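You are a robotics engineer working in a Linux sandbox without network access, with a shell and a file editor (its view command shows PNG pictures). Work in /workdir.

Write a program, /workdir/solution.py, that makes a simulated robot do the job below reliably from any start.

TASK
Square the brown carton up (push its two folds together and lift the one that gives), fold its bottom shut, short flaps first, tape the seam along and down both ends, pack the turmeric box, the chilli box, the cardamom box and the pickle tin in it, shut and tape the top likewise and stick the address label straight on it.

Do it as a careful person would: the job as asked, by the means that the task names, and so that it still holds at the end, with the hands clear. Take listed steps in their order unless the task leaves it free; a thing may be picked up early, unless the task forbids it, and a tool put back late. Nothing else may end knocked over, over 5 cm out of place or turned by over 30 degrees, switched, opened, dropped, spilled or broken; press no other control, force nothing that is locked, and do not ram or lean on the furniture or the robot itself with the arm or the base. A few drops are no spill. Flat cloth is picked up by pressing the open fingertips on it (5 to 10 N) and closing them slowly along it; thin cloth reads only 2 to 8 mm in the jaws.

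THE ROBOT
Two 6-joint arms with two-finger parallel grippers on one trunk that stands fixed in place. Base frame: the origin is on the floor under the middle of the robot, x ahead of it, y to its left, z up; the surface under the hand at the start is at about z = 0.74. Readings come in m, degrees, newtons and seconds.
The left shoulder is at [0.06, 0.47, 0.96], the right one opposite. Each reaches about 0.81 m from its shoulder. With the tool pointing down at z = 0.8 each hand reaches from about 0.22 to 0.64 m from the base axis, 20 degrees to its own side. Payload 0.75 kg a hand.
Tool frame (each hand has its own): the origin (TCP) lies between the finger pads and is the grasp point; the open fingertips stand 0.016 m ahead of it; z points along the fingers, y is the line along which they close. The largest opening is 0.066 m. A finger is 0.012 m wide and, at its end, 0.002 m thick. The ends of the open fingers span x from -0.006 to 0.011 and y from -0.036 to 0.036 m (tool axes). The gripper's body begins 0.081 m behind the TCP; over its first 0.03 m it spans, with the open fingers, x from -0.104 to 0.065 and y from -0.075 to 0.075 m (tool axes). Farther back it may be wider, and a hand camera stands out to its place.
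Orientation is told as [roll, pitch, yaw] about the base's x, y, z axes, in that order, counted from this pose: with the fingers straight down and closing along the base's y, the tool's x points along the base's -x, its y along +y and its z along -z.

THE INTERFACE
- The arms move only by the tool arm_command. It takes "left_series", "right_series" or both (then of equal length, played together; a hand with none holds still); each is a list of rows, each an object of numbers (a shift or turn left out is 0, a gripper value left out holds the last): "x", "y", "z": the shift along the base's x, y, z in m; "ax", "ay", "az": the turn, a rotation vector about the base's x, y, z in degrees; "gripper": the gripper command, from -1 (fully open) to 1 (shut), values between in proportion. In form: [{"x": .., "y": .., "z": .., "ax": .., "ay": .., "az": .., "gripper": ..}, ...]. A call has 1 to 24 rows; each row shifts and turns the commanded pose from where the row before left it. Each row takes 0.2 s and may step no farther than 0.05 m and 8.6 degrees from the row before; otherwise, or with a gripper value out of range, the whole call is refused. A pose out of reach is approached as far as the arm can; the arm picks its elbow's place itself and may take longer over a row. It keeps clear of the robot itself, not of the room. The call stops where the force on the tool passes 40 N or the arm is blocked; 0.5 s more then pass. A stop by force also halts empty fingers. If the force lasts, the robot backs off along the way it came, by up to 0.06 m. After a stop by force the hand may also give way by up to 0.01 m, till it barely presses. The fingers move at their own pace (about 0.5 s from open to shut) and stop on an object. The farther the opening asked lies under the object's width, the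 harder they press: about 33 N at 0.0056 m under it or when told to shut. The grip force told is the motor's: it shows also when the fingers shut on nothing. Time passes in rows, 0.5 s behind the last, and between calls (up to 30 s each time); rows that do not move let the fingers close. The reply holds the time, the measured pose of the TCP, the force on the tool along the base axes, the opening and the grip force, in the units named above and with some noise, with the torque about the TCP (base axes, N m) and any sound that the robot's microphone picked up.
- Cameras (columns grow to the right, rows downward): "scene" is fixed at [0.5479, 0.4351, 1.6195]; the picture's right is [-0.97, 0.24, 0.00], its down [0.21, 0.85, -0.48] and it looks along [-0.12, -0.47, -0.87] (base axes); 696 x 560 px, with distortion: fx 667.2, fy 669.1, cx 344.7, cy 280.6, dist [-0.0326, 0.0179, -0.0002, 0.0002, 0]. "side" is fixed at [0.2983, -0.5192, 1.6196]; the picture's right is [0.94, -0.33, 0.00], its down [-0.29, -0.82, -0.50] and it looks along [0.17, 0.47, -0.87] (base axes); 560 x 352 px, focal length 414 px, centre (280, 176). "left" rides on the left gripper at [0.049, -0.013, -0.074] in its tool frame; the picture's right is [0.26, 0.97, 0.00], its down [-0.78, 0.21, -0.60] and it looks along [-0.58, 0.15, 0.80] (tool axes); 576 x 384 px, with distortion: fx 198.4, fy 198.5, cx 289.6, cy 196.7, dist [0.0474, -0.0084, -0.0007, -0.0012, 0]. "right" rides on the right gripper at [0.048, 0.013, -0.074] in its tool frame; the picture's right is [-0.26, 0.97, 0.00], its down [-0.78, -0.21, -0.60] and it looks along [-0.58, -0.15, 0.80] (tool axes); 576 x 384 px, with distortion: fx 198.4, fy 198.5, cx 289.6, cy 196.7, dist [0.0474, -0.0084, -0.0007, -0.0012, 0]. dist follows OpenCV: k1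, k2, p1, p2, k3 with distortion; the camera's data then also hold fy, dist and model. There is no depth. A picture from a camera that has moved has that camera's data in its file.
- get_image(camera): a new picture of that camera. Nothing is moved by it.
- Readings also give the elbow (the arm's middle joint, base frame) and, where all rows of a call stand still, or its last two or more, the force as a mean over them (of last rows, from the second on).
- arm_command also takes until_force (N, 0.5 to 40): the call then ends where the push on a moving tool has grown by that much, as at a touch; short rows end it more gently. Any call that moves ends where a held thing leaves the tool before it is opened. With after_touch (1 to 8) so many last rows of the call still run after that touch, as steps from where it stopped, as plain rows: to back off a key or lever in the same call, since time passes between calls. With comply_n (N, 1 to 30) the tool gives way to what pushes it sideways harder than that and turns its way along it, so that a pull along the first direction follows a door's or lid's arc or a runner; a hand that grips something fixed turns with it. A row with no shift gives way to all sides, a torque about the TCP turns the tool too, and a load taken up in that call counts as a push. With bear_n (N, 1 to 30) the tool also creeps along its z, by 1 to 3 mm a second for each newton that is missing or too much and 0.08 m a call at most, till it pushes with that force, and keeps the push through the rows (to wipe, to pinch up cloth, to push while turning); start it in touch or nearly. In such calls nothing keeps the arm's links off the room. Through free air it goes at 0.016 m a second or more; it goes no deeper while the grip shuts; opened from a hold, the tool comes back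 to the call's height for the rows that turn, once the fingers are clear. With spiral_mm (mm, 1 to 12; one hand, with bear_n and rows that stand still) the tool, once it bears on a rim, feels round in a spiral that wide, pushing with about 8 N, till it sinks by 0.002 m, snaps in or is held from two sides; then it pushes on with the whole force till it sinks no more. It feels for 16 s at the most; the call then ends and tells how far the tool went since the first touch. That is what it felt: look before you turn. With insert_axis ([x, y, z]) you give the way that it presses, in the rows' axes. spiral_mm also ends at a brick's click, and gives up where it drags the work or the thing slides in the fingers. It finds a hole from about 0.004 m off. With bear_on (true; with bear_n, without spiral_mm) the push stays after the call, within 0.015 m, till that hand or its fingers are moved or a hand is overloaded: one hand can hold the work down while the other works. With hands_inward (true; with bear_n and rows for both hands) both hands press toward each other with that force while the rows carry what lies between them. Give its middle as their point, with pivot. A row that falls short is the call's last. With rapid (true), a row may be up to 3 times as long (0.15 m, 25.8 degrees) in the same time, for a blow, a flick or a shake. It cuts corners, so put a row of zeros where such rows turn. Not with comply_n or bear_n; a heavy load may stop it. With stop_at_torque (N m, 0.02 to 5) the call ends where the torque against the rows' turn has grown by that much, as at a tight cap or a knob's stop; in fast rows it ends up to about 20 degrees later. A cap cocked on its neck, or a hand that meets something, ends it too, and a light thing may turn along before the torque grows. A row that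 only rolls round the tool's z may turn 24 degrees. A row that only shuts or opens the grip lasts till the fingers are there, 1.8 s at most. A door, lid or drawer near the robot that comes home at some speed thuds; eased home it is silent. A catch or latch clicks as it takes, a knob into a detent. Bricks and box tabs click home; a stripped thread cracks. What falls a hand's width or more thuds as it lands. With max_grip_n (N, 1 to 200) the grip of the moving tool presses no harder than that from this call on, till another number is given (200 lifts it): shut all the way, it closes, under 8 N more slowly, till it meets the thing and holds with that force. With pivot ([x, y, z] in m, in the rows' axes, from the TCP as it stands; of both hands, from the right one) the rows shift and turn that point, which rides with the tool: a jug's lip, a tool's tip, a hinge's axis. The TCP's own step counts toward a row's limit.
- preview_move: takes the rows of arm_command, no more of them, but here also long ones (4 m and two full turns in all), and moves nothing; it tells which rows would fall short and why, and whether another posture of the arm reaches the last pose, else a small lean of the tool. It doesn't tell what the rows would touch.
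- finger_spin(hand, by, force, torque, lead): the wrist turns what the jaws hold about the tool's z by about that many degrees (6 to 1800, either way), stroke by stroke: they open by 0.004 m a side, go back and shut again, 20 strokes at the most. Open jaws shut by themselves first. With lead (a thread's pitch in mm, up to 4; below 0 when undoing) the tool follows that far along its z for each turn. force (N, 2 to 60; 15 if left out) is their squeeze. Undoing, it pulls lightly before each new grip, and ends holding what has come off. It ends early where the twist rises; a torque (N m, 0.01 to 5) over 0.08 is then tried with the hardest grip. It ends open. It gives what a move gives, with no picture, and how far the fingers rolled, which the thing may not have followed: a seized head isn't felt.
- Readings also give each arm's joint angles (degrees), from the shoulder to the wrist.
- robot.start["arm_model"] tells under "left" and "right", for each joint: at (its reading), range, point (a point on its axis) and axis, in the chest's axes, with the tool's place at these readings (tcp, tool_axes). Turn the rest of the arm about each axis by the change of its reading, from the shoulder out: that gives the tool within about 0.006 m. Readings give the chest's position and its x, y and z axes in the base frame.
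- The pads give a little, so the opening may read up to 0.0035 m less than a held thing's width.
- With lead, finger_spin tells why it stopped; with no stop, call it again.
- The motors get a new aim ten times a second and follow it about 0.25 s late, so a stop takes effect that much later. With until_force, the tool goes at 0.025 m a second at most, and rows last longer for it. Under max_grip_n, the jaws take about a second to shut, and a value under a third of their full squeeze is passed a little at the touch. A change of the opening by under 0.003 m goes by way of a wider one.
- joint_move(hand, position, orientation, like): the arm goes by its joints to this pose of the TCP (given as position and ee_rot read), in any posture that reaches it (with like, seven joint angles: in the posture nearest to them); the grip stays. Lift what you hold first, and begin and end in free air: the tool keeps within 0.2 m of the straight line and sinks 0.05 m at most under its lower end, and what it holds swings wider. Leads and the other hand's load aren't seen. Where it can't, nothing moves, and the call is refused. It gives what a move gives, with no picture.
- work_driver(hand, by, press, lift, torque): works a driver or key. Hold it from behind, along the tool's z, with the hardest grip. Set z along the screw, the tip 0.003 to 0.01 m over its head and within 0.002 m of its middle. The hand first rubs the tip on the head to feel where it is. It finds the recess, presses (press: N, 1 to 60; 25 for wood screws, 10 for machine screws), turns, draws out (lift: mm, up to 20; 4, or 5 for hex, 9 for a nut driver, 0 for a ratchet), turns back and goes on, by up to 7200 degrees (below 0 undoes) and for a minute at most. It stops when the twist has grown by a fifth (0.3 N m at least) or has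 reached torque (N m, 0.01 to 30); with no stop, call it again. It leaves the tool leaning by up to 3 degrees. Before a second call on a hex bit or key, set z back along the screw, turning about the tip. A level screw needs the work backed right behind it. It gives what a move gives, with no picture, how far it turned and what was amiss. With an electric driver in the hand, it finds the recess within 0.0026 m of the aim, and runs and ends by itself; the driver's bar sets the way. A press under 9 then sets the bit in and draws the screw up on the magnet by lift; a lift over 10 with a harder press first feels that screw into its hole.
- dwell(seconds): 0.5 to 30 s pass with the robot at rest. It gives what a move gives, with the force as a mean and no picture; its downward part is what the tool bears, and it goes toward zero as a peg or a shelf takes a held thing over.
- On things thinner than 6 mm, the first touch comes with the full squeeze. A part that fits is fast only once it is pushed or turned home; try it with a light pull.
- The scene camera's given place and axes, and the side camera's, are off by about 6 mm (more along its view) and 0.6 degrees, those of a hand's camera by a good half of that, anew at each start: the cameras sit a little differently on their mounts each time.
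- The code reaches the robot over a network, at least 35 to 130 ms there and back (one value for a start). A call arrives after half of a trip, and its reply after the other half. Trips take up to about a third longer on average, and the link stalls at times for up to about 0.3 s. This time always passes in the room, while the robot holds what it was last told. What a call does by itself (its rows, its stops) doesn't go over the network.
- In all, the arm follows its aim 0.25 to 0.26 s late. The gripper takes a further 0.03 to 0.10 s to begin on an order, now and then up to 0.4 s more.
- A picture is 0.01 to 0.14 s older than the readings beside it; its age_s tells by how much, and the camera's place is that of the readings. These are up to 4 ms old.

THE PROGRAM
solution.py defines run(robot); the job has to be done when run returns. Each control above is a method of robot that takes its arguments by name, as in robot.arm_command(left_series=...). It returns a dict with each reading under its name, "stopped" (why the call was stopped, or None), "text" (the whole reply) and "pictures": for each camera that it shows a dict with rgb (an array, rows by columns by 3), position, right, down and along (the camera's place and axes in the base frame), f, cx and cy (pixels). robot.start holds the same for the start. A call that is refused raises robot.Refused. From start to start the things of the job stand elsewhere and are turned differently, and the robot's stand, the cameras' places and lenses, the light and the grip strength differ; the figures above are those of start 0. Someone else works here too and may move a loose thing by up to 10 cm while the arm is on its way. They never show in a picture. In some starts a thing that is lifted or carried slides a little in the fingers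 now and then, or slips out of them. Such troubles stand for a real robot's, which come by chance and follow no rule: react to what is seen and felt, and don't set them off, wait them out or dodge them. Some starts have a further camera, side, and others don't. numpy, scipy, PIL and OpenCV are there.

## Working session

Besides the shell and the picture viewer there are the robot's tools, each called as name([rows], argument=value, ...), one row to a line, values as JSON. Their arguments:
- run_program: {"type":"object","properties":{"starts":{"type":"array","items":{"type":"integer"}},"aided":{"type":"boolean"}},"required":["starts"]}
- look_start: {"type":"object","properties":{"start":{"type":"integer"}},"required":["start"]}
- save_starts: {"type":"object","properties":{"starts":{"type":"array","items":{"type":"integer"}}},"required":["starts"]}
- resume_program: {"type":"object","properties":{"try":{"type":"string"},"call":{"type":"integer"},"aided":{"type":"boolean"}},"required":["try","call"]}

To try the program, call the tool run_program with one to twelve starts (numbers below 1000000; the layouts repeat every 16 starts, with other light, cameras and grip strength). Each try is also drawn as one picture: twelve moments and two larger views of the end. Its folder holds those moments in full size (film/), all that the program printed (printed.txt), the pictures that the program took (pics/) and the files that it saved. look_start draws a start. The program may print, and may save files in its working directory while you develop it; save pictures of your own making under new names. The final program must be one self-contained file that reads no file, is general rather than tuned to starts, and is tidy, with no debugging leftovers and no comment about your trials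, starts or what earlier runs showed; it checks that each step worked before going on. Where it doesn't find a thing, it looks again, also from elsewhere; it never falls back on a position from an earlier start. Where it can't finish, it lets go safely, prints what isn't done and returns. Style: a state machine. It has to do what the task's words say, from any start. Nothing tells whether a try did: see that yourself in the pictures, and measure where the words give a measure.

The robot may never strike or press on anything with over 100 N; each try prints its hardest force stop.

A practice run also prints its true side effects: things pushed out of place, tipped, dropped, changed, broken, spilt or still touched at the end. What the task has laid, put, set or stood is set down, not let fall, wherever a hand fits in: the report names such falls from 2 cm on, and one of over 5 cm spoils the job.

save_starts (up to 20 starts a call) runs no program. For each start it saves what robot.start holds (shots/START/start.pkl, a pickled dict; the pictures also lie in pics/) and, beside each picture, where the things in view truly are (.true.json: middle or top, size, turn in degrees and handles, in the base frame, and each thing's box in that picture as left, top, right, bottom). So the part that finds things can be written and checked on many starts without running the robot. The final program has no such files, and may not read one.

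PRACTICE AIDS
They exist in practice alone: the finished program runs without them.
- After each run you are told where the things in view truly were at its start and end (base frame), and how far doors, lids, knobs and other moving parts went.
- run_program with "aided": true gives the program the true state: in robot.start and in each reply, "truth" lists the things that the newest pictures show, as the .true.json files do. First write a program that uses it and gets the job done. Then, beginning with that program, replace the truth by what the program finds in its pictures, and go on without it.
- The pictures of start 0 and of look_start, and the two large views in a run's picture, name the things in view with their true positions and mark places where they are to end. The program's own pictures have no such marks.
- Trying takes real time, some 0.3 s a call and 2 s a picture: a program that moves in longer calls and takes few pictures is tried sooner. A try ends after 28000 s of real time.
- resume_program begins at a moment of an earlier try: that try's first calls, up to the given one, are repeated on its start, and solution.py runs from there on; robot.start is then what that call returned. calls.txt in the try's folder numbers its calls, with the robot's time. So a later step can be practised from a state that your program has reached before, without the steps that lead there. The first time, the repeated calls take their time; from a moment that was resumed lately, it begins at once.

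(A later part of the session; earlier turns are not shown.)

```bash
cd /workdir; sed -n 385,590p src/60_job.py; cat src/70_states.py
```

```text
        return q[4] > 0 and q[5] > 0

    def gun_grips(self, gun):
        """Ways down to the gun's handle, and up again with its nose trailing on the table till it hangs."""
        first = gun.frame.at(gun.GRIP)
        last = vec(0.39, min(first[1], -0.55), first[2])
        for aside in range(0, 25, 4):
            yaw, path = gun.yaw + aside, []
            for a in range(0, 73, 12):
                nose = heading(yaw + (bearing(last - self.right.shoulder) + 73 - yaw) * (a / 72) ** 1.5)
                path.append(Goal(first + (last - first) * min(a / 48, 1) + UP * (0.197 * sin(a) - 0.02 * (1 - cos(a))),
                                 tool_axes(-nose * sin(a + 4) - UP * cos(a + 4), nose)))
            yield [Goal(first + UP * 0.07, path[0].axes, 0.05)] + path + [Goal(path[-1].place + UP * 0.06)]

    def take_gun(self):
        body, arm, gun = self.body, self.right, self.things["gun"]
        arm.point = NONE
        path = self.reach_one("gun", arm, partial(self.gun_grips, gun), fitting=self.wrist_for_gun)
        body.move(right=path[1], step=0.012)
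        body.move(right=Goal(opening=0))
        if not 0.015 < arm.width < 0.03:
            raise Trouble("the tape gun is not in the jaws")
        self.gun_home = self.gun_home or replace(gun)
        jaws = gun.in_jaws(np.zeros(6))
        arm.hold(self.things.pop("gun"), gun.WEIGHT / 2, [(*jaws.at(ball[:3]), ball[3]) for ball in gun.BALLS])
        body.move(right=path[2:], step=0.02)
        arm.weight = gun.WEIGHT
        for q in self.HANGING:
            body.swing(arm, q)

    def put_gun_back(self):
        body, arm = self.body, self.right
        for q in self.HANGING[::-1] if arm.aim[4] < 0 else ():
            body.swing(arm, q)
        arm.point = NONE
        chosen = body.choose(arm, self.gun_grips(self.gun_home), "carton", self.wrist_for_gun)
        if not chosen:
            raise Trouble("the tape gun's place is out of reach")
        path, q = chosen
        body.swing(arm, plan_lines({arm: path}, {arm: q})[-1][arm][0])
        body.correct(arm)
        body.move(right=[goal.shifted(UP * 0.01) for goal in path[-2:0:-1]], step=0.015)
        arm.hold(None)
        self.things["gun"], self.gun_home = self.gun_home, None
        body.move(right=path[1], step=0.004)
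        body.move(right=Goal(opening=0.05))
        body.move(right=path[0], step=0.02)
        arm.point = FINGERTIP

    def see_gun_in_hand(self):
        """The gun's frame in tool axes."""
        gun, hand = self.right.held, self.right.hand
        found = fit(lambda values: gun.solids(hand.carrying(gun.in_jaws(values))), np.zeros(6),
                    (0.006, 0.001, 0.004, 1, 6, 1), self.eyes.look(*self.arms), (0.02, 0.015, 0.01, 0.005, 0.003))
        if found.support < 0.25 or self.right.width < 0.015:
            raise Trouble("the tape gun does not sit in the jaws")
        return gun.in_jaws(found.values)

    def draw_tape(self):
        """Roll up the right end, along the seam and down the left end, and cut; the left hand makes way."""
        body, c, jaws = self.body, self.carton, self.see_gun_in_hand()
        self.right.point = jaws.at(Gun.ROLLER)

        def roller(along, up, lean, push_along=0.0, push_up=0.0):
            nose = -UP * cos(lean) - c.along * sin(lean)
            axes = np.column_stack([nose, np.cross(-c.across, nose), -c.across])
            return Goal(c.at(along, 0, up), axes @ jaws.axes.T, None, c.along * push_along + UP * push_up)

        def strokes():
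            return ([roller(-0.165, -0.04, -8), roller(-0.136, -0.04, -8, 6), roller(-0.136, -0.008, -8, 6, 1),
                     roller(-0.134, 0.014, -8, 5, 1), roller(-0.125, 0.03, -8, 2), roller(-0.108, 0.03, -8),
                     roller(-0.106, 0.018, -8), roller(-0.1, 0.018, -8, 1, -7)],
                    [roller(-0.01, 0.018, -8, 1, -7), roller(0.09, 0.018, 0, 1, -7)],
                    [roller(0.124, 0.018, 5, 2, -7), roller(0.14, 0.02, 12, 2), roller(0.17, 0.02, 25),
                     roller(0.17, 0.004, 50), roller(0.152, -0.006, 52), roller(0.136, -0.008, 52, -6, -2),
                     roller(0.136, -0.032, 52, -6, -3)],
                    [roller(0.14, -0.036, 38), roller(0.16, -0.05, 14), roller(0.19, -0.055, 14), roller(0.195, 0.06, 20)])
        self.reach_one("carton", self.right, lambda: [sum(strokes(), [])])
        rising, along, falling, cutting = strokes()
        body.move(right=rising[1:5], step=0.005)
        body.move(right=rising[5:], step=0.005)
        if self.right.now.place[2] < c.rim + 0.006:
            raise Trouble("the roller slid off the edge")
        body.move(right=along[0], step=0.008)
        on = Goal(c.at(0.075, 0.064, 0.011))
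        aside = self.left.first_possible(
            [Goal(c.at(0.085, 0, 0.03)), Goal(c.at(0.1, 0.068, 0.035), leaning(-heading(c.yaw + slant), 63), 0.01),
             on.shifted(UP * 0.009), on.pushing(-UP * 10), Goal(c.at(0.06, 0.064, 0))] for slant in range(48, 75, 4))
        body.move(left=aside[:2])
        body.correct(self.left)
        body.move(left=aside[2:4], step=0.01)
        body.move(right=along[1], step=0.008)
        body.move(right=falling, step=0.006)
        body.move(right=cutting, step=0.012)
        c.flaps[:] = 90
        body.move(left=self.left.back(0.1))
        body.rest(self.left)

    def tape_gaps(self):
        """Look at both ends and the seam; gives the places that show bare card where the tape belongs."""
        c = self.carton
        for arm in self.arms:
            self.body.approach(arm, [[Goal(c.at(-arm.sign * 0.13, 0, 0.07), leaning(arm.sign * c.along, tilt), WIDE)]
                                     for tilt in (45, 35, 55)])
        views = self.eyes.look(*self.arms)
        if self.update("carton", views) is None or not c.taped:
            raise Trouble("the tape does not hold the flaps")
        top, end = c.STEP + c.BOARD / 2, (c.LENGTH + c.BOARD) / 2
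        places = {"the right end": ([(-end, up) for up in np.linspace(-0.028, -0.006, 6)], -c.along),
                  "the left end": ([(end, up) for up in np.linspace(-0.028, -0.006, 6)], c.along),
                  "the seam": ([(along, top) for along in np.linspace(-0.11, 0.11, 18)], UP)}
        gaps = []
        for name, (spots, outwards) in places.items():
            points = np.array([[c.at(along, across, up) for across in (-0.05, -0.01, 0.01, 0.05)] for along, up in spots])
            deeper = np.array([view.deeper_brown(points, outwards) for view in views])
            if np.sum(np.fmax.reduce(deeper) < 0.07) > len(spots) / 6:
                gaps.append(name)
        return gaps


# ---------------------------------------------------------------- the label

class LabelWork(Bench):
    """Taking the label from the feeder and sticking it on the near top flap."""

    @staticmethod
    def label_grip(middle, yaw, skew, side, back, up):
        """The fingers, nearly level, on the free end of a label that lies flat at `middle`."""
        return Goal(middle - heading(yaw) * (0.043 + back) + UP * up,
                    tool_axes(heading(yaw + skew) * cos(15) - UP * sin(15), heading(yaw + skew + 90 * side)))

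    def label_spot(self, along=0.0):
        return self.carton.at(along, -0.041, Carton.STEP + Carton.BOARD / 2)

    def laying(self, hold):
        """The hand's way down with the label, and away from it."""
        return [self.label_grip(self.label_spot(), self.carton.yaw - 90, *hold, back, up) for back, up in
                ((-0.011, 0.08), (-0.011, 0.048), (-0.005, 0.03), (-0.002, 0.016), (0.038, 0.016), (0.07, 0.056))]

    def take_label(self):
        body, arm, feeder = self.body, self.left, self.things["feeder"]

        def plan(hold):
            way = [self.label_grip(feeder.foot + UP * feeder.HEIGHT, feeder.yaw, *hold, back, up)
                   for back, up in ((0.035, 0), (0, 0), (0.015, 0.012), (0.04, 0.07))]
            return [[way[0]._replace(opening=0.03)] + way[1:]]
        holds = [(skew, side) for skew in (0, -20, 20, -35) for side in (1, -1)]
        rooms = [arm.room_along(plan(hold)[0], self.obstacles("feeder", "table"), 0)
                 if body.choose(arm, [self.laying(hold)], "carton") else -1 for hold in holds]
        hold = holds[np.argmax(np.minimum(rooms, 0.008))]
        towards = heading(bearing(feeder.foot - arm.shoulder))
        self.reach_one("feeder", arm, lambda: [[Goal(feeder.foot + UP * 0.17 - towards * back, leaning(towards, 35), WIDE)]
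                                               for back in (0.04, 0.08)])
        path = body.approach(arm, plan(hold), "feeder")
        body.move(left=path[1], step=0.008)
        body.move(left=Goal(opening=0))
        body.move(left=path[2:], step=0.008)
        arm.hold("label", 0.0, (0, 0, 0.075, 0.04))
        self.grip = hold

    def see_label(self, root, yaw, spread):
        """Fit the label's shift, droop and turn about a point near its free end."""
        def build(values):
            axes = about_z(yaw + values[4]) @ about_y(values[3])
            return [("paper", Box(root + values[:3] + axes[:, 0] * 0.043, axes, Feeder.LABEL / 2))]
        return fit(build, np.zeros(5), spread, self.eyes.look(self.right), (0.03, 0.016, 0.008, 0.004))

    def stick_label(self, hold):
        """Lay it down, hold it with the right hand while the left lets go, and press it on; gives how askew it is."""
        body, c = self.body, self.carton

        def dab(along):
            on = Goal(self.label_spot(along), leaning(c.along, 15), 0.05)
            return [on.shifted(UP * 0.015), on, on.pushing(-UP * 8)]
        watching = Goal(self.label_spot(-0.06) + UP * 0.16, leaning(c.along, 35), WIDE)
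        body.approach(self.right, [[watching]])
        laying = self.reach_one("carton", self.left, lambda: [self.laying(hold)])
        seen = self.see_label(self.left.now.place, c.yaw - 90, (0.005, 0.005, 0.003, 15, 8))
        if seen.support < 0.3:
            self.left.hold(None)
            raise Trouble("the label is not in the jaws")
        if seen.sure:
            laying = [Goal(goal.place - seen.values[:3] * vec(1, 1, 0), about_z(-seen.values[4]) @ goal.axes)
                      for goal in laying]
        body.move(left=laying[:-2], step=0.005)
        body.approach(self.right, [[dab(-0.03)[0].shifted(UP * 0.03)] + dab(-0.03)])
        body.move(right=dab(-0.03), step=0.008)
        self.left.hold(None)
        body.move(left=Goal(opening=0.012))
        body.move(left=laying[-2], step=0.004)
        body.move(left=laying[-1])
        lifted = dab(-0.03)[0]
        for along in (-0.048, -0.012, 0.008, 0.028, 0.048):
            body.move(right=[lifted] + dab(along), step=0.01)
            lifted = dab(along)[0]
        body.move(right=[lifted, watching.shifted(-UP * 0.06)])
        body.rest(self.left)
        self.see("carton")
        seen = self.see_label(self.label_spot(0.043), c.yaw - 90, (0.015, 0.015, 0.001, 1, 10))
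        return abs(seen.values[4]) if seen.sure else None


# ---------------------------------------------------------------- the states

class Job(GoodsWork, CartonWork, TapeWork, LabelWork):
    """The state machine: each state does one step, checks it and gives the next state."""
    STEPS = ("square the carton", "shut and tape the bottom", "pack the goods", "shut and tape the top",
             "stick the label on straight")

    def __init__(self, robot):
        super().__init__(robot)
        self.done = 0  # of the steps
        self.grip = self.gun_home = None
        self.stuck = set()  # goods for which no other place was found

    def find_things(self):
        self.survey()
        return self.make_room

    def make_room(self):
        site, in_the_way = self.squaring_site()
        if in_the_way:
            if not self.park(in_the_way, self.goods_keep_out(site)):
                if in_the_way[0].name in self.stuck:
                    raise Trouble("the %s cannot be moved out of the way" % in_the_way[0].name)
                self.stuck.update(good.name for good in in_the_way)
        elif site is not self.carton:
            self.body.rest(self.left)
            self.drag_flat(site)
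        else:
            return self.square_up
        return self.make_room

    def square_up(self):
        corner = self.carton.corner
        if corner < 9:
            self.open_flat()
        else:
            self.reach_both(lambda arm: [[self.at_folds(self.carton.corner, 0.018, gap)[arm is self.right]
                                          for gap in (0.03, 0)]])
        self.bend_square(40 if corner < 9 else corner)
        return self.judge_opening

    def judge_opening(self):
        c = self.carton
        if c.corner < 9:
            self.things["carton"] = Flat(c.x, c.y, c.yaw, c.table)
            return self.make_room
        return self.stand if c.corner > 48 else self.square_up

    def stand(self):
        self.stand_up()
        return self.place_carton

    def place_carton(self):
        c, place = self.carton, self.work_place
        self.done = max(self.done, 1)
        if norm(c.foot - place.foot) < 0.016 and abs(c.yaw - place.yaw) < 5 and abs(c.corner - 90.5) < 3:
            return self.shut
        self.shift_carton(place)
        return self.place_carton

    def shut(self):
        if self.carton.flaps[2:].max() < 20:
            self.fold_short_flaps()
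        self.fold_long_flaps()
        return self.tape

    def hold_shut(self):
        self.body.rest(self.right)
        way = self.reach_one("carton", self.left, lambda: [[self.holding.shifted(UP * up).pushing(NONE) for up in (0.05, 0)]])
        self.body.move(left=[way[1], self.holding], step=0.008)
        return self.tape

    def tape(self):
        self.take_gun()
        self.draw_tape()
        self.put_gun_back()
        return self.check_tape

    def check_tape(self):
        gaps = self.tape_gaps()
        if gaps:
            print("No tape on %s." % " and ".join(gaps))
            return self.hold_shut
        self.done += 1
        return self.label if self.carton.upright else self.turn

    def turn(self):
        self.turn_over()
        self.body.rest(self.left)
        return self.pack

    def pack(self):
        """The two large boxes go to the left end, the other two goods to the middle."""
        goods, count = sorted(self.goods, key=lambda good: good.y), len(GOODS) - len(self.goods)
        if not goods:
            self.done = 3
            return self.place_carton
        c, place = self.carton, self.packing_place
        if norm(c.foot - place.foot) > 0.045 or abs(c.yaw - place.yaw) > 14:
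            self.shift_carton(place)
            return self.pack
        due = [good for good in goods if good.size.max() > 0.08 and count < 2] or goods
        hold, along = (Hold(28, behind=0.015), 0.057) if count < 2 else (Hold(10), -0.012)
        turned = next(filter(None, (self.packing_grip(good, hold) for good in due)), None)
        if turned:
            self.body.rest(self.left)
            if self.lift_good(self.right, turned, hold):
                self.put_inside(along, (-1) ** count)
        elif not self.hand_over(due, hold):
            keep_out = np.array([(self.carton.x - 0.03, 0.03, self.table.height, 0.05)]), due[0].boxes()
            if not self.park([good for good in goods if good is not due[0] and self.in_the_way(good, keep_out, 0.028)],
                             keep_out):
                raise Trouble("the %s cannot be taken" % due[0].name)
        return self.pack

    def label(self):
        if not self.left.held:
            self.take_label()
        askew = self.stick_label(self.grip)
        if askew is not None and askew < 8:
            self.done = 5
        self.body.rest(self.right)
        return None

    def let_go(self, keep=()):
        """Put down what the hands hold, and take them clear."""
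        body = self.body
        body.take(body.robot.dwell(seconds=0.5))
        for arm in self.arms[::-1]:
            held = arm.held
            if isinstance(held, Thing) and arm.width < 0.012:
                self.things[getattr(held, "name", "gun")] = replace(held, x=arm.hand.place[0], y=arm.hand.place[1])
            elif isinstance(held, Gun):
                away = unit((arm.now.place - self.carton.foot) * vec(1, 1, 0)) * 0.03
                body.move_one(arm, arm.first_possible([[arm.by(away), arm.by(away + UP * 0.1)], [Goal()]]), may_stop=True)
                self.put_gun_back()
            elif isinstance(held, Good):
                body.move_one(arm, arm.first_possible([[arm.by(UP * up)] for up in (0.2, 0.1, 0)]), may_stop=True)
                self.put_down(arm, held)
            if held not in keep:
                arm.hold(None)
                arm.point = FINGERTIP
                body.move_one(arm, Goal(arm.goal.place, None, min(arm.width + 0.02, WIDE)), may_stop=True)
            if np.abs(arm.aim - body.REST).max() > 10:
                body.move_one(arm, arm.first_possible([[arm.back(far)] for far in (0.07, 0.03, 0)]), step=0.015,
                              may_stop=True)
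        body.rest(*self.arms)

    def recover(self):
        """Come clear, see how things stand, and go on from there."""
        self.let_go(keep=("label",))
        if not self.things:
            return self.find_things
        lost, c = self.look_round(), self.carton
        if "carton" in lost:
            raise Trouble("the carton was not found")
        if isinstance(c, Flat):
            return self.judge_opening
        for good in self.goods:
            if c.upright and c.patch()[1].distance(good.foot + UP * 0.02) < 0:
                del self.things[good.name]
        if self.done == 2:
            return self.pack if c.upright else self.turn
        if self.done == 4:
            return self.label
        return self.check_tape if c.taped else self.place_carton


def run(robot):
    job, visits = Job(robot), Counter()
    state = job.find_things
    while state:
        visits[state] += 1
        if visits[state] > (20 if state in (job.make_room, job.pack) else 8):
            break
        try:
            state = state()
        except (Trouble, robot.Refused) as trouble:
            print("Trouble in %s: %s." % (state.__name__, trouble))
            state = job.recover
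    if state:
        try:
            job.let_go()
        except (Trouble, robot.Refused) as trouble:
            print("The hands are not clear: %s." % trouble)
    print("Not done: %s." % "; ".join(job.STEPS[job.done:]) if job.done < len(job.STEPS) else "The job is done.")
```

```bash
cd /workdir; cat src/30_things.py src/50_bench.py
```

```text
# ---------------------------------------------------------------- things

TABLE = 0.74
Table = namedtuple("Table", "height near left")  # with the x of its near edge and the y of its left one


@dataclass
class Thing:
    """Something on the table. Its `solids` are coloured shapes to know it by, the most telling one first."""
    x: float
    y: float
    yaw: float
    table: float

    YAWS = range(-48, 49, 12)  # to try in a search
    AREA = (0.24, 0.74), (-0.25, 0.55)  # to search in
    spread = (0.02, 0.02, 15)  # of its values, from one look to the next

    @property
    def values(self):
        return vec(self.x, self.y, self.yaw)

    def with_values(self, values):
        return replace(self, x=values[0], y=values[1], yaw=values[2])

    @property
    def foot(self):
        return vec(self.x, self.y, self.table)

    def become(self, other):
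        """Take on what was seen; gives how far that moves it."""
        moved = norm(other.foot - self.foot) + abs(np.radians(other.yaw - self.yaw)) * self.patch()[1].half.max()
        vars(self).update(vars(other))
        return moved

    def forms(self):
        """What it may look like after a mishap."""
        return [self]

    def patch(self):
        """The colour and the rough shape to search for."""
        return self.solids()[0]

    def boxes(self):
        """What the arms have to keep clear of."""
        return [box for _, box in self.solids()]


class Flat(Thing):
    """The flat carton, from the middle of the fold that lies on the table; `yaw` points to its top flaps."""
    AREA = (0.24, 0.76), (-0.72, 0.3)
    LONG, SHORT, HALF_HEIGHT = 0.24, 0.17, 0.1365
    corner = 2.0  # how far its outer folds are open

    @property
    def along(self):
        return heading(self.yaw + 90)

    def at(self, along, ahead, up):
        return self.foot + UP * up + self.along * along + heading(self.yaw) * ahead

    def forms(self):
        place = self.x, self.y, wrap(self.yaw, 180), self.table
        return [Flat(*place), Carton(*place)] + [Tube(*place, corner) for corner in (15, 35, 55, 75, 90)]

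    def patch(self):
        overhang, half = self.SHORT * cos(self.corner), self.SHORT / 2 * sin(self.corner) + 0.004
        return "card", Box(self.at((self.LONG - overhang) / 2, 0, half), about_z(self.yaw),
                           vec(self.HALF_HEIGHT, (self.LONG + overhang) / 2, half))

    def solids(self):
        """Each wall, and the strip that its two flaps make."""
        side, ahead = self.SHORT * (UP * sin(self.corner) - self.along * cos(self.corner)), heading(self.yaw)
        folds = [self.at(0, 0, 0.004), self.at(self.LONG, 0, 0.004)]
        folds, found = folds + [fold + side for fold in folds[::-1]], []
        for start, end, half in zip(folds, folds[1:] + folds, (0.0515, 0.0475) * 2):
            axes = np.column_stack([ahead, unit(end - start), np.cross(ahead, unit(end - start))])
            wall = Box((start + end) / 2 - axes[:, 2] * 0.002, axes, vec(half, norm(end - start) / 2, Carton.BOARD / 2))
            found += [("card", wall), ("card", wall._replace(half=wall.half + vec(Carton.FLAP, -Carton.BOARD, 0)))]
        return found


@dataclass
class Tube(Flat):
    """The opened carton, lying on a long wall."""
    corner: float = 90.0

    spread = Thing.spread + (10,)

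    @property
    def values(self):
        return vec(self.x, self.y, self.yaw, self.corner)

    def with_values(self, values):
        return replace(super().with_values(values), corner=values[3])


@dataclass
class Carton(Thing):
    """The standing carton.

    `along` runs down the seam to the end on the robot's left, `across` to the
    far side; `rim` is the height of the upper short flaps' folds.
    """
    upright: bool = False  # on its shut bottom, not on its open top flaps
    corner: float = 90.0  # the angle in the near left corner
    flaps: np.ndarray = field(default_factory=lambda: np.zeros(4))  # how far left, right, near and far are folded in

    LENGTH, WIDTH, DEPTH, FLAP, BOARD = 0.244, 0.174, 0.094, 0.085, 0.0035
    STEP = 0.004  # the long flaps fold this much beyond the short ones
    YAWS, AREA = range(-80, 100, 20), Flat.AREA

    @property
    def values(self):
        return vec(self.x, self.y, self.yaw, self.corner, *np.where(self.flaps < 10, 0, self.flaps))

    @property
    def spread(self):
        return Thing.spread + (6, *np.where(self.flaps < 10, 1.5, 8))  # uncreased flaps stand straight

    def with_values(self, values):
        return replace(super().with_values(values), corner=values[3], flaps=np.array(values[4:]))

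    @property
    def rim(self):
        return self.table + self.DEPTH + self.STEP + (self.BOARD / 2 if self.upright else self.FLAP)

    @property
    def along(self):
        return heading(self.yaw + 90)

    @property
    def across(self):
        return heading(self.yaw)

    def at(self, along, across, up):
        return vec(self.x, self.y, self.rim + up) + self.along * along + heading(self.yaw + self.corner - 90) * across

    @property
    def taped(self):
        """Whether the long flaps lie flat, as they do by themselves only under tape."""
        return self.flaps[2:].min() > 78

    def forms(self):
        if not self.upright and self.flaps.max() < 20:
            return [self] + Flat(self.x, self.y, 0, self.table).forms()
        turned = [replace(self, upright=True, flaps=np.zeros(4))] if self.taped else []
        return [self] + turned + [replace(self, flaps=vec(*flaps)) for flaps in
                                  ((45, 55, 0, 0), (45, 90, 0, 0), (82, 90, 35, 0), (82, 90, 35, 35), (90, 90, 90, 90))]

    def patch(self):
        half = (self.rim - self.table) / 2
        return "card", Box(self.foot + UP * half, about_z(self.yaw), vec(self.WIDTH / 2, self.LENGTH / 2, half))

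    def solids(self):
        """The floor, the four walls, down to the table, and the four upper flaps."""
        walls, flaps = [Box(self.foot + UP * self.BOARD, about_z(self.yaw), vec(0.085, 0.118, self.BOARD / 2))], []
        ends = heading(self.yaw + self.corner)
        for middle, outwards, width, angle in zip(
                (self.at(self.LENGTH / 2, 0, 0), self.at(-self.LENGTH / 2, 0, 0),
                 self.at(0, -self.WIDTH / 2, self.STEP), self.at(0, self.WIDTH / 2, self.STEP)),
                (ends, -ends, -self.across, self.across), (self.WIDTH, self.WIDTH, self.LENGTH, self.LENGTH),
                self.flaps):
            axes, height = about_z(bearing(outwards)), middle[2] - self.table
            walls.append(Box(middle - UP * height / 2, axes, vec(self.BOARD, width, height) / 2))
            axes = axes @ about_y(-angle)
            flaps.append(Box(middle + axes[:, 2] * self.FLAP / 2, axes,
                             vec(self.BOARD, width - 3 * self.BOARD, self.FLAP) / 2))
        return [("card", panel) for panel in walls + flaps]


class Gun(Thing):
    """The tape gun, from its handle. Its axes run to the nose, to the roll's side, and along the roller."""
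    YAWS, AREA = range(-45, 61, 15), ((0.3, 0.85), (-0.85, -0.25))
    ROLLER, GRIP, WEIGHT = vec(0.2355, -0.0325, 0), vec(0.048, 0, -0.007), 4.0
    PARTS = (("red", (0.132, 0.0263, 0.025), (0.0373, 0.0373, 0.001), 24),
             ("red", (0.0076, 0, 0), (0.0647, 0.0098, 0.0147), 4),
             ("tape", (0.132, 0.0263, 0), (0.0528, 0.0528, 0.0248), 24),
             ("tape", ROLLER, (0.012, 0.012, 0.0248), 12))
    BALLS = np.array([(-0.05, 0, 0, 0.025), (0, 0, 0, 0.025), (0.132, 0.0275, 0, 0.056), (0.225, -0.025, 0, 0.028)])

    @property
    def frame(self):
        return Frame(self.foot + UP * 0.029, about_z(self.yaw))

    @classmethod
    def in_jaws(cls, values):
        """Its frame in tool axes, where it has slid and turned by these values since it was gripped."""
        axes = turn(values[3:]) @ np.diag([1.0, -1, -1])
        return Frame(values[:3] - axes @ cls.GRIP, axes)

    def solids(self, frame=None):
        frame = frame or self.frame
        return [(kind, Box(frame.at(middle), frame.axes, vec(*half), sides)) for kind, middle, half, sides in self.PARTS]

    def boxes(self):
        nose = Box(self.frame.at((0.17, -0.012, 0)), self.frame.axes, vec(0.08, 0.033, 0.029))
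        return [box for _, box in self.solids()[1:3]] + [nose]


GOODS = {"turmeric box": ("yellow", (0.09, 0.05, 0.034)), "chilli box": ("red", (0.09, 0.05, 0.034)),
         "cardamom box": ("green", (0.075, 0.045, 0.03)), "pickle tin": ("tin", (0.056, 0.056, 0.042))}

# How a good is gripped: tilted along it, tilted across it, rolled about the fingers, and how far behind its middle.
Hold = namedtuple("Hold", "tilt aside roll behind", defaults=(0, 0, 0.0))


@dataclass
class Good(Thing):
    """A thing to be packed; the jaws take it across its second size."""
    name: str
    lie: tuple = (0, 1, 2)  # which of its sizes run along it, across it and up

    YAWS, ROUNDING = range(0, 180, 15), 0.00045
    LIES = (0, 1, 2), (0, 2, 1), (1, 2, 0)

    @property
    def size(self):
        return np.take(GOODS[self.name][1], self.lie)

    @property
    def round(self):
        return self.size[0] == self.size[1]

    @property
    def grip_height(self):
        return max(0.025, self.size[2] - 0.025)

    def forms(self):
        return [replace(self, lie=lie) for lie in self.LIES]

    def solids(self):
        kind, size = GOODS[self.name]
        axes = about_z(0 if self.round else self.yaw) @ np.eye(3)[list(self.lie)]
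        return [(kind, Box(self.foot + UP * self.size[2] / 2, axes, vec(*size) / 2 - self.ROUNDING,
                           24 if kind == "tin" else 4))]

    def balls(self):
        middle = self.foot + UP * self.size[2] / 2
        reach = heading(self.yaw) * (self.size[0] - self.size[1] * 0.9) / 2
        return np.array([(*(middle + reach * k), self.size[1] * 0.55) for k in (-1, 0, 1)])

    def turns(self):
        """The same good under each yaw that it looks the same in."""
        return [replace(self, yaw=self.yaw + a) for a in range(0, 360, 30 if self.round else 180)]

    def grasp(self, hold, lift=0.0, opening=None):
        towards = heading(self.yaw)
        axes = turn(towards * hold.aside) @ leaning(towards, hold.tilt) @ about_z(hold.roll)
        tcp = self.foot + UP * (self.grip_height + lift) - towards * hold.behind
        return Goal(tcp + axes @ FINGERTIP, axes, opening)


class Feeder(Thing):
    """The label feeder, from the label's middle; `yaw` points away from the label's free end."""
    LABEL, HEIGHT = vec(0.115, 0.077, 0.0002), 0.0755
    AREA = (0.4, 0.82), (-0.25, 0.55)

    def solids(self):
        return [("paper", Box(self.foot + UP * self.HEIGHT, about_z(self.yaw), self.LABEL / 2))]

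    def boxes(self):
        axes = about_z(self.yaw)
        return [Box(self.foot + axes @ vec(ahead, 0, self.HEIGHT / 2), axes, vec(*size, self.HEIGHT) / 2)
                for ahead, size in ((0, self.LABEL[:2]), (0.026, (0.118, 0.12)))]


# ---------------------------------------------------------------- the bench

class Bench:
    """The robot, what it knows of the things before it, and how it keeps that up to date."""
    # Pairs of postures, left and right, that look at the table with the joints turned far apart.
    TOUR = np.array([((70, -13, 142, -86, 29, -69), (34, -1, 122, 37, 33, 46)),
                     ((75, 13, 116, -65, 50, -76), (-41, -31, 162, 71, 49, 138)),
                     ((76, 22, 102, -65, 45, -83), (-64, 10, 143, 57, 89, 89)),
                     ((7, 19, 106, 63, 62, -137), (-49, 17, 126, 60, 91, 84)),
                     ((39, 47, 46, 2, 91, -32), (66, -1, 126, -51, 56, -7)),
                     ((61, 11, 99, -2, 32, 13), (65, -4, 123, -48, 44, -105)),
                     ((-4, 21, 115, 77, 71, 100), (30, 31, 65, -8, 91, -79)),
                     ((-6, 22, 96, 66, 86, 80), (-20, 24, 93, 45, 92, -85))], float)
    # Such pairs that pass over the standing carton.
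    HIGH_TOUR = np.array([((40, 0, 80, 0, 112, 0), (-10, 0, 78, 0, 112, 0)),
                          ((20, 22, 55, 0, 108, -70), (32, 0, 78, 0, 114, 0)),
                          ((62, 24, 50, 0, 112, 60), (12, 22, 52, 0, 110, -75))], float)

    def __init__(self, robot):
        self.body = Body(robot, self.obstacles)
        self.left, self.right = self.arms = self.body.arms
        self.eyes = Eyes(self.body)
        self.table = Table(TABLE, 0.2, 0.6)
        self.things = {}

    @property
    def carton(self):
        return self.things["carton"]

    @property
    def goods(self):
        """Those that lie on the table."""
        return [thing for name, thing in self.things.items() if name in GOODS]

    def obstacles(self, *but):
        """Boxes round the robot's platform, the table and the things on it."""
        boxes = [Box(vec(0, 0, 0.6), np.eye(3), vec(0.17, 0.7, 0.23))]
        if "table" not in but:
            boxes.append(Box(vec(0.8, 0, self.table.height - 0.1), np.eye(3), vec(0.6, 1.2, 0.1)))
        return boxes + [box for name, thing in self.things.items() if name not in but for box in thing.boxes()]

    def tour(self, stops):
        """Views from all round; the hands have to be high."""
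        rest = Body.REST, Body.REST
        self.body.swing_both(*rest)
        views = self.eyes.look(*self.arms)
        for number, postures in enumerate(stops):
            self.body.swing_both(*postures)
            views += self.eyes.look(*self.arms, fixed=number % 3 == 2)
        self.body.swing_both(*rest)
        return views + self.eyes.look()

    def survey(self):
        """Find all things and, by the flat carton and them, the true places of the hands and cameras."""
        eyes, views = self.eyes, self.tour(self.TOUR)
        eyes.balance(views, eyes.grid(((0.34, 0.6), (-0.7, 0.35)), TABLE))
        things, _ = eyes.calibrate(eyes.guesses(Flat(0, 0, 0, TABLE), views)[:1], views, (0.06, 0.04, 0.02, 0.01, 0.005))
        nowhere = 0, 0, 0, things[0].table
        wanted = {"feeder": Feeder(*nowhere), "gun": Gun(*nowhere), **{name: Good(*nowhere, name) for name in GOODS}}
        missing = []
        for name, thing in wanted.items():
            thing, found = eyes.search(thing, views, [box for other in things for box in other.boxes()])
            things.append(thing)
            missing += [] if found.sure else [name]
        things, _ = eyes.calibrate(things, views, (0.006, 0.004, 0.003))
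        for arm in self.arms:
            self.body.start_afresh(arm)
        missing += [] if eyes.refine(things[0], views, (0.003,))[1].support > 0.8 else ["carton"]
        if missing:
            raise Trouble("the %s was not found" % missing[-1])
        self.things = dict(zip(["carton", *wanted], things))
        self.table = eyes.find_table(things, views)

    def others(self, name):
        """Boxes in which a thing is not to be searched for."""
        return self.obstacles(name, "table", "carton") if name in GOODS else ()

    def update(self, name, views):
        """Find a thing anew in the views; gives how far it has moved, or None if they do not show it."""
        thing = self.things[name]
        seen, found = self.eyes.search(thing, views, self.others(name))
        return thing.become(seen) if found.sure else None

    def see(self, name, *arms):
        """Look for a thing from these hands and the fixed cameras; gives how far it has moved."""
        views = self.eyes.look(*(arms or self.arms))
        moved = self.update(name, views)
        if moved is None:
            raise Trouble("the %s is not in sight" % name)
        return moved

    def look_round(self):
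        """Find all things anew, in whatever form they now have; gives the names of those that do not show."""
        views, lost = self.tour(self.HIGH_TOUR), []
        for name, thing in self.things.items():
            seen, found = max((self.eyes.search(form, views, self.others(name)) for form in thing.forms()),
                              key=lambda pair: pair[1].merit * pair[1].support)
            if found.sure:
                self.things[name] = seen
            else:
                lost.append(name)
        return lost

    def reach(self, name, plans, **options):
        """Take hands to the start of the best path that their plans offer for a thing, following it if it has moved."""
        for _ in range(3):
            paths = {arm: self.body.approach(arm, plan(), name, **options) for arm, plan in plans.items()}
            moved = self.see(name, *(() if name == "carton" else plans))
            if moved < 0.0015:
                return paths
            if moved < 0.015:
                return {arm: self.body.approach(arm, plan(), name, **options) for arm, plan in plans.items()}
        raise Trouble("the %s does not stay in place" % name)

    def reach_one(self, name, arm, plan, **options):
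        return self.reach(name, {arm: plan}, **options)[arm]

    def reach_both(self, plan):
        """As `reach`, for both hands at the carton; gives pairs of goals."""
        return list(zip(*self.reach("carton", {arm: partial(plan, arm) for arm in self.arms}).values()))

    def move_both(self, pairs, **options):
        self.body.move(*map(list, zip(*pairs)), **options)
```

```bash
cd /workdir; sed -n 1,95p src/40_sight.py; cat dev/x21.py; cat dev/b.sh dev/ed.py
```

```text
# ---------------------------------------------------------------- sight

def ramp(value, low, high):
    return np.clip((value - low) / (high - low), 0, 1)


# How well a colour fits each kind, from 0 to 1. It is given by its logarithmic brightness, its
# red over green and its green over blue, each less that of the table.
KINDS = {
    "card": lambda v, r, y: (ramp(r * 0.65 + y * 0.75, 0.09, 0.19) * ramp(r, 0.02, 0.07) * ramp(r, 0.6, 0.5)
                             * ramp(y, 0.9, 0.7) * ramp(v, -1.9, -1.6)),
    "tape": lambda v, r, y: ramp(r * 0.5 + y * 0.85, 0.36, 0.5) * ramp(r, 0.85, 0.7) * ramp(r, 0.1, 0.2),
    "red": lambda v, r, y: ramp(r - 0.6 * np.maximum(y, 0), 0.2, 0.55) * ramp(v, -2.6, -2.3),
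    "yellow": lambda v, r, y: ramp(y - 1.8 * np.maximum(r, 0), 0.1, 0.45) * ramp(r, -0.15, -0.05) * ramp(v, -2.2, -1.9),
    "green": lambda v, r, y: ramp(-r, 0.12, 0.35) * ramp(y, -0.2, -0.05) * ramp(v, -2.4, -2.1),
    "tin": lambda v, r, y: ramp(-y - r * 0.5, 0.03, 0.13) * ramp(-r, 1.2, 1.0),
    "paper": lambda v, r, y: ramp(v, -0.65, -0.3) * ramp(r * 0.65 + y * 0.75, 0.14, 0.02),
    "dark": lambda v, r, y: ramp(-v, 0.45, 0.75) * ramp(r * 0.65 + y * 0.75, 0.06, -0.02) * ramp(r, -0.5, -0.35)
    * ramp(y, -0.65, -0.5),
    "table": lambda v, r, y: ramp(np.hypot(r, y), 0.12, 0.07) * ramp(v, -0.6, -0.4),
}

Marks = namedtuple("Marks", "solid local pixels normals sigma tried")


class Camera:
    """How a camera truly sits, as a shift and turn in its own axes, and the table's colour in it."""
    SPREAD = vec(0.006, 0.006, 0.01, 0.6, 0.6, 0.6)

    def __init__(self, name, arm=None):
        self.name, self.arm = name, arm
        self.seat, self.white = np.zeros(6), None
        self.spread = self.SPREAD * (0.6 if arm else 1)

    def balance(self, views, points):
        """Take the commonest light, pale colour at the points as the table's."""
        seen = [(view, view.project(points)) for view in views if view.camera is self]
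        colours = np.log(np.vstack([cv2.blur(view.colours(pixels), (2, 2))[view.holds(pixels)]
                                    for view, pixels in seen]) + 6)
        tints = colours - colours.mean(axis=1, keepdims=True)
        tinted, blue = np.ptp(tints, axis=1), colours[:, 2]
        chosen = tinted < np.median(tinted[blue >= np.percentile(blue, 75)]) + 0.12
        chosen &= blue > np.percentile(blue, 90) - 0.3
        unclipped = colours.max(axis=1) < np.log(256)
        if unclipped[chosen].mean() > 0.1:
            chosen &= unclipped
        self.white = np.median(tints[chosen], axis=0) + np.median(colours[chosen].mean(axis=1))


class View:
    """One picture."""

    def __init__(self, camera, picture):
        self.camera = camera
        self.rgb = np.asarray(picture["rgb"], np.float32)
        self.given = vec(*picture["position"]), np.column_stack([picture[k] for k in ("right", "down", "along")])
        self.focal = vec(picture["f"], picture.get("fy", picture["f"]))
        self.centre = vec(picture["cx"], picture["cy"])
        self.lens = vec(*picture.get("dist", np.zeros(5)))
        if camera.arm:
            self.angles = camera.arm.reading
            self.hand_as_read = camera.arm.chain(self.angles)[2:]
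        self.locate()

    def locate(self):
        """Work out the true place and axes from the present calibration."""
        place, axes = self.given
        if self.camera.arm:
            self.hand = self.camera.arm.chain(self.angles + self.camera.arm.offset)[2:]
            twist = self.hand[1] @ self.hand_as_read[1].T
            place, axes = self.hand[0] + twist @ (place - self.hand_as_read[0]), twist @ axes
        self.place, self.axes = place + axes @ self.camera.seat[:3], axes @ turn(self.camera.seat[3:])

    def project(self, points):
        seen = (points - self.place) @ self.axes
        x, y = np.moveaxis(seen[..., :2] / np.maximum(seen[..., 2:], 1e-3), -1, 0)
        k1, k2, p1, p2, k3 = self.lens
        r2 = np.minimum(x * x + y * y, 4)
        gain, xy = 1 + r2 * (k1 + r2 * (k2 + r2 * k3)), np.clip(x * y, -2, 2)
        return self.centre + self.focal * np.stack([x * gain + 2 * p1 * xy + p2 * (r2 + 2 * np.minimum(x * x, 4)),
                                                    y * gain + 2 * p2 * xy + p1 * (r2 + 2 * np.minimum(y * y, 4))], -1)

    def holds(self, pixels, margin=3):
        return np.all((pixels > margin) & (pixels < vec(*self.rgb.shape[1::-1]) - 1 - margin), axis=-1)

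    def colours(self, pixels):
        """The colours at a table of pixel places."""
        return cv2.remap(self.rgb, np.clip(pixels, -9, 9999).astype(np.float32), None, cv2.INTER_LINEAR,
                         borderMode=cv2.BORDER_REPLICATE)

    def likeness(self, kind, colours):
        red, green, blue = np.moveaxis(np.log(colours + 6) - self.camera.white, -1, 0)
        return KINDS[kind]((red + green + blue) / 3, red - green, green - blue)

    def deeper_brown(self, points, outwards):
STOP = lambda j,n,k: (n=='recover' and k>1) or n=='check_tape'
def draw_tape(self):
    body, c, R = self.body, self.carton, self.right; J=[self.see_gun_in_hand()]; R.point = J[0].at(Gun.ROLLER); TW=[np.eye(3)]
    def roller(along, up, lean, push_along=0.0, push_up=0.0):
        nose = -UP * cos(lean) - c.along * sin(lean)
        axes = TW[0] @ np.column_stack([nose, np.cross(-c.across, nose), -c.across])
        return Goal(c.at(along, 0, up), axes @ J[0].axes.T, None, c.along * push_along + UP * push_up)
    def go(*a, step=.006):
        body.play(plan_lines({R:[roller(*a)]},{R:R.aim},step)); L=body.robot.last; d=R.now.place-c.at(0,0,0); h=L.get('heard') or ''
        return '%s T%.2f w%.1f %s' % (mm([d@c.along,d[2]]), vec(*L['right_torque'])@R.chain(R.reading)[3][:,2], R.width*1000, h)
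    def trial(lean,F,note=''):
        go(-.165,-.08,lean,step=.02); body.correct(R); a=go(-.155,-.08,lean)
        o=[go(-.136,u,lean,F,p) for u,p in ((-.08,0),(-.045,.5),(-.01,.5))]; go(-.165,-.01,lean,step=.012); stuck='rip' in ''.join(o)
        if stuck:
            e=go(-.2,-.03,lean,step=.02)+go(-.27,-.06,lean,step=.02); o.append('snap' if 'snap' in e else '-'); J[0]=self.see_gun_in_hand(); R.point=J[0].at(Gun.ROLLER)
        log('  X',lean,F,note,a.split(') ')[1],'|',' | '.join(o)); return stuck
    self.reach_one("carton", R, lambda: [[roller(-0.165, -0.04, -8)]])
    log('  X grip',body.robot.last['right_finger_force'])
    F0=next((F for F in (2,3,4,5,6,7,8) if trial(-80,F)),8)
    next((F for F in (2,3,4,5,6) if trial(-50,F)),0)
    next((F for F in (3,4,5,6) if trial(-22,F)),0)
    J[0]=self.see_gun_in_hand(); R.point=J[0].at(Gun.ROLLER)
    for note,tw in (('skew15',c.along*15),('twist-6',UP*-6),('twist6',UP*6)):
        TW[0]=turn(tw); next((F for F in (F0,F0+2) if trial(-80,F,note)),0)
    raise Halt
Job.draw_tape = draw_tape
#!/bin/bash
# b.sh 'python tail' [run_dir:call ...] : builds solution.py = src + shim + tail (+ embedded checkpoints)
cd /workdir; X=$1; shift; cat src/*.py dev/shim.py > solution.py; if [ -f "$X" ]; then cat $X; else echo "$X"; fi >> solution.py
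python3 - "$@" >> solution.py <<'P'
import sys,base64
print('RESUME =',[base64.b64encode(open('/workdir/runs/%s/ck_%s.pkl'%tuple(a.split(':')),'rb').read()).decode() for a in sys.argv[1:]])
P
python3 -m py_compile solution.py
import glob
def sub(a,b):
    hits=[(f,open(f).read()) for f in glob.glob('/workdir/src/*.py')]; hits=[(f,s) for f,s in hits if a in s]
    assert len(hits)==1 and hits[0][1].count(a)==1,(a,[(f,s.count(a)) for f,s in hits]); f,s=hits[0]; open(f,'w').write(s.replace(a,b))
def redef(name,new):
    """replace a whole def (with its decorators) by new text"""
    import ast
    found=[]
    for f in glob.glob('/workdir/src/*.py'):
        s=open(f).read()
        for top in ast.parse(s).body:
            for n,full in [(top,getattr(top,'name',''))]+[(m,top.name+'.'+getattr(m,'name','')) for m in (top.body if isinstance(top,ast.ClassDef) else [])]:
                if full==name or full.endswith('.'+name): found.append((f,s,n))
    assert len(found)==1,(name,len(found)); f,s,n=found[0]; L=s.split('\n'); a=min([n.lineno]+[d.lineno for d in n.decorator_list])-1
    new=new.strip('\n'); L[a:n.end_lineno+(0 if new else 1)]=new.split('\n') if new else []; open(f,'w').write('\n'.join(L))
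```

```bash
cd /workdir; cat dev/shim.py; cat dev/mock.py; cat dev/J.py; cat dev/dry.sh
```

```text
# ======================= DEV ONLY
import pickle, base64, json, time, traceback, sys, functools
np.set_printoptions(precision=4, suppress=True, linewidth=170)
LOG = open('log.txt', 'w'); CALL0 = 0; JOB = None; STOP = lambda job, name, n: False
def log(*a): print(*a, file=LOG); LOG.flush()
def mm(v): return '(' + ' '.join('%d' % round(x * 1000) for x in v) + ')'
def ii(v): return '[' + ' '.join('%d' % round(x) for x in v) + ']'
class Rec:
    def __init__(s, r): s._r = r; s.start = r.start; s.Refused = r.Refused; s.n = 0; s.truth = {}; s.last = r.start
    def __getattr__(s, n):
        def f(**k):
            t0 = s.last.get('t', 0); o = getattr(s._r, n)(**k); s.n += 1
            if 'left_position' in o: s.last = o
            rows = len(k.get('left_series') or k.get('right_series') or [])
            if o.get('stopped') or (rows and o['t'] - t0 < .2 * rows): log('  !!', n, s.n + CALL0, o.get('t'), str(o.get('stopped'))[:150], '|', '' if o.get('stopped') else o['text'][-350:].replace('\n', ' '))
            if o.get('heard'): log('  heard', s.n + CALL0, str(o['heard'])[:200])
            for t in o.get('truth') or []: s.truth[t['name']] = t
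            if n == 'get_image' and 'DRY' not in globals():
                with open('shots.pkl', 'ab') as fh: pickle.dump(dict(call=s.n + CALL0, camera=k['camera'], pic={a: (cv2.imencode('.png', b)[1] if a == 'rgb' else b) for a, b in o['pictures'][k['camera']].items()}, truth=o.get('truth'), read={a: b for a, b in s.last.items() if 'joint' in a or 'width' in a or a == 't'}), fh)
            return o
        return f
def call(): return JOB.body.robot.n + CALL0
def brief(t):
    return '%s %s yaw %.1f' % (type(t).__name__, mm(t.foot[:2]), t.yaw) + (' corner %.1f flaps %s' % (t.corner, ii(t.flaps)) if isinstance(t, Carton) else ' corner %.1f' % t.corner if isinstance(t, Tube) else '')
def true_text(name):
    th = JOB.body.robot.truth; s = ''
    if name == 'carton':
        for n in sorted(th):
            if 'now' in th[n] and 'carton' in n and ('wall' not in n or 'left' in n) and abs(th[n]['now']) > 2: s += ' %s=%d' % (''.join(w[0] for w in n.split()[2:]), th[n]['now'])
    t = th.get({'carton': 'brown carton', 'gun': 'red tape gun', 'feeder': 'address label'}.get(name, name))
    JOB.body.robot.truth = {}
    return (' | true %s y%s t%s' % (mm(t['centre']), t.get('yaw'), t.get('tilt')) if t else '') + s
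def patch(cls, name):
    def deco(f):
        old = getattr(cls, name)
        @functools.wraps(old)
        def new(self, *a, **k): return f(lambda: old(self, *a, **k), self, *a, **k)
        setattr(cls, name, new)
    return deco
def caller():
    return next((f'{f.name}:{f.lineno}' for f in traceback.extract_stack()[::-1] if f.name not in ('caller', 'new', '_', '<lambda>', 'move', 'move_one', 'move_both', 'reach', 'reach_one', 'reach_both', '<dictcomp>', 'see', 'approach', '<listcomp>')), '')
@patch(Body, 'move')
def _(do, b, left=None, right=None, **k):
    who = caller()
    try: return do()
    finally:
        if not who.startswith('correct'):
            log('   m', call(), who, *['| %s %s e%s F%s w%.1f q5=%d' % (a.name[0], mm(a.now.place), mm(a.now.place - a.goal.place), ii(b.robot.last[a.name + '_ft_force']), a.width * 1000, a.reading[4]) for a, p in zip(b.arms, (left, right)) if p is not None])
@patch(Body, 'approach')
def _(do, b, arm, *a, **k):
    t = b.time; r = do(); log('   a', call(), caller(), arm.name[0], mm(arm.now.place), 'e' + mm(arm.now.place - arm.goal.place), ii(arm.reading), '%.1fs' % (b.time - t)); return r
@patch(Eyes, 'search')
def _(do, e, thing, *a, **k):
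    t = time.process_time(); seen, f = do(); e.last = 'sup %.2f n %d doubt %s cpu %.1f' % (f.support, f.count, mm(f.doubt[:2] * 10), time.process_time() - t); e.seen = seen
    if JOB and not JOB.things: log('  found', getattr(seen, 'name', ''), brief(seen), e.last)
    return seen, f
@patch(Bench, 'update')
def _(do, j, name, views):
    r = do(); log('  see', call(), name, 'NOT SURE' if r is None else 'moved %.1f' % (r * 1000), brief(j.eyes.seen), j.eyes.last, true_text(name)); return r
for _n in ('see_gun_in_hand', 'see_label', 'tape_gaps', 'squaring_site', 'take_label'):
    @patch(Job, _n)
    def _(do, j, *a, _n=_n, **k):
        t = time.process_time(); r = do()
        log('  ' + _n, call(), {'see_gun_in_hand': lambda: (mm(r.at(Gun.ROLLER)), ii(rotvec(r.axes @ np.diag([1, -1, -1])))), 'squaring_site': lambda: (brief(r[0]), [g.name for g in r[1]])}.get(_n, lambda: r)(), 'cpu %.1f' % (time.process_time() - t)); return r
class _U(pickle.Unpickler):
    def find_class(s, m, n): return globals()[n] if n in globals() and not m.startswith(('numpy', 'builtins', 'collections', 'scipy')) else super().find_class(m, n)
class Halt(Exception): pass
SEEN = Counter()
for _n in [n for n in vars(Job) if callable(getattr(Job, n)) and n[0] != '_' and n not in ('park', 'let_go', 'see_gun_in_hand', 'see_label', 'tape_gaps', 'squaring_site', 'take_label')]:
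    @patch(Job, _n)
    def _(do, j, _n=_n):
        global FIRST
        if FIRST: name, FIRST = FIRST, None; return getattr(j, name)
        r = j.body.robot; SEEN[_n] += 1; log('==', _n, 'call', call(), 't', j.body.time, 'cpu %.0f' % time.process_time())
        c = call(); j.body.robot = None; pickle.dump((c, j, {k: v for k, v in r.last.items() if k not in ('pictures', 'truth')}, _n), open('ck_%d.pkl' % c, 'wb')); j.body.robot = r
        if STOP(j, _n, SEEN[_n]): raise Halt
        try: return do()
        except Exception as e: log('  XX', repr(e), [f'{f.name}:{f.lineno}' for f in traceback.extract_tb(e.__traceback__) if f.name not in ('new', '_', '<lambda>')]); raise
        finally:
            if _n == 'find_things': log('  table', mm(j.table), [a.offset.round(1) for a in j.arms], *['\n    %s %s' % (n, brief(t)) for n, t in j.things.items()])
FIRST = None; _run, _Job = run, Job
def run(robot):
    global CALL0, JOB, FIRST
    import io, types
    m = types.ModuleType(__name__); m.__dict__.update(globals()); sys.modules.setdefault(__name__, m); sys.modules[__name__].__dict__.update(globals())
    robot = Rec(robot)
    if 'left_position' not in robot.start: robot.start = robot.last = robot.dwell(seconds=.5)
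    if robot.start['t'] > 1:
        q = lambda d: vec(*d['left_joint angles'], *d['right_joint angles'], d['t'] / 10)
        CALL0, JOB, _, FIRST = min((_U(io.BytesIO(base64.b64decode(v))).load() for v in RESUME), key=lambda a: norm(q(a[2]) - q(robot.start)))
        JOB.body.robot = robot; JOB.body.take(robot.start)
        for a in JOB.arms: a.__dict__ = dict(Arm(a.name).__dict__, **a.__dict__)
        robot.start = dict(robot.start, pictures={}); JOB.__dict__ = dict(Job(robot).__dict__, **JOB.__dict__)
    else: JOB = Job(robot)
    Job.__new__ = lambda *a: JOB; Job.__init__ = lambda *a: None
    try: _run(robot)
    except Halt: print('halted')
    log('== END call', call(), 't', JOB.body.time)
def _survey(j):
    j.tour(j.TOUR); j.things, j.table, off = _U(open('/workdir/dev/layouts.pkl','rb')).load()[ST % 16]
    if ST >= 16: rng = np.random.default_rng(ST); off = [rng.normal(size=6) * a.OFFSET_SPREAD * .9 for a in j.arms]
    for a, o in zip(j.arms, off): a.offset = o; j.body.start_afresh(a)
Bench.survey = _survey
def _search(e, thing, views, others=()):
    e.last = ''; e.seen = replace(thing); return e.seen, Fit(thing.values, np.zeros(3), 1, 100)
Eyes.search = _search
fit = lambda build, start, *a, **k: Fit(np.array(start, float) + (vec(0,0,0,0,2,0) if len(start) == 6 else 0), np.zeros(3), 1, 100)
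View.deeper_brown = lambda v, p, o: np.ones(len(p))
Arm.strain = lambda a, q: np.zeros(6)
exec(open('/workdir/dev/V.py').read())
def job_of(s):
    class R: start=start_of(s); Refused=Exception
    global JOB
    JOB=j=Job(Rec(R)); j.things,j.table,off=_U(open('/workdir/dev/layouts.pkl','rb')).load()[s%16]
    for a,o in zip(j.arms,off): a.offset=o; a.aim=Body.REST
    return j
def ck(run,c=None):
    global JOB
    fs=sorted(glob.glob(f'/workdir/runs/{run}/ck_*.pkl'),key=lambda f:int(f.split('ck_')[1][:-4])); f=fs[-1] if c is None else f'/workdir/runs/{run}/ck_{c}.pkl'
    JOB=j=_U(open(f,'rb')).load()[1]; return j
def views_of(run,j,a,b):
    o=[]
    for s in shots(run):
        if a<=s['call']<=b:
            for arm in j.arms: arm.reading=np.delete(np.asarray(s['read'][arm.name+'_joint angles'],float),2); arm.width=s['read'][arm.name+'_gripper_width']
            v=View(j.eyes.cameras[s['camera']],s['pic']); v.call=s['call']; v.truth={t['name']:t for t in s['truth'] or []}; o.append(v)
    return o
def logline(run,pat): return [l for l in open(f'/workdir/runs/{run}/log.txt') if pat in l]
def ck_after(run,c):
    cs=sorted(int(f.split('ck_')[1][:-4]) for f in glob.glob(f'/workdir/runs/{run}/ck_*.pkl')); return ck(run,next((k for k in cs if k>=c),cs[-1]))
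def faces(run,c,px=1000):
    """rectified right end | top | left end from the views up to call c"""
    j=ck_after(run,c); V=views_of(run,j,c-len(j.eyes.cameras)+1,c); C=j.carton; e=(C.LENGTH+C.BOARD)/2; T=np.arange(-.07,.07,1/px); o=[]
    for P,n in (([(-e,u) for u in np.arange(-.09,.004,1/px)],-C.along),([(a,.006) for a in np.arange(-e,e,1/px)],UP),([(e,u) for u in np.arange(.004,-.09,-1/px)],C.along)):
        G=np.array([C.at(a,0,u) for a,u in P])[None]+T[:,None,None]*C.across
        v=max(V,key=lambda v:unit(v.place-G.mean((0,1)))@n*v.holds(v.project(G)).mean()); im=v.colours(v.project(G)); o+=[im*150/np.median(im[...,0]),np.full((len(T),3,3),255.)]
    return np.hstack(o)
#!/bin/bash
cd /workdir; export OMP_NUM_THREADS=1 OPENBLAS_NUM_THREADS=1; printf '%s\n' "$@" | xargs -P2 -I{} sh -c 'python3 dev/dry2.py {} 2>&1 | uniq | head -${H:-4} | sed "s/^/{}: /" | cut -c1-330'
```

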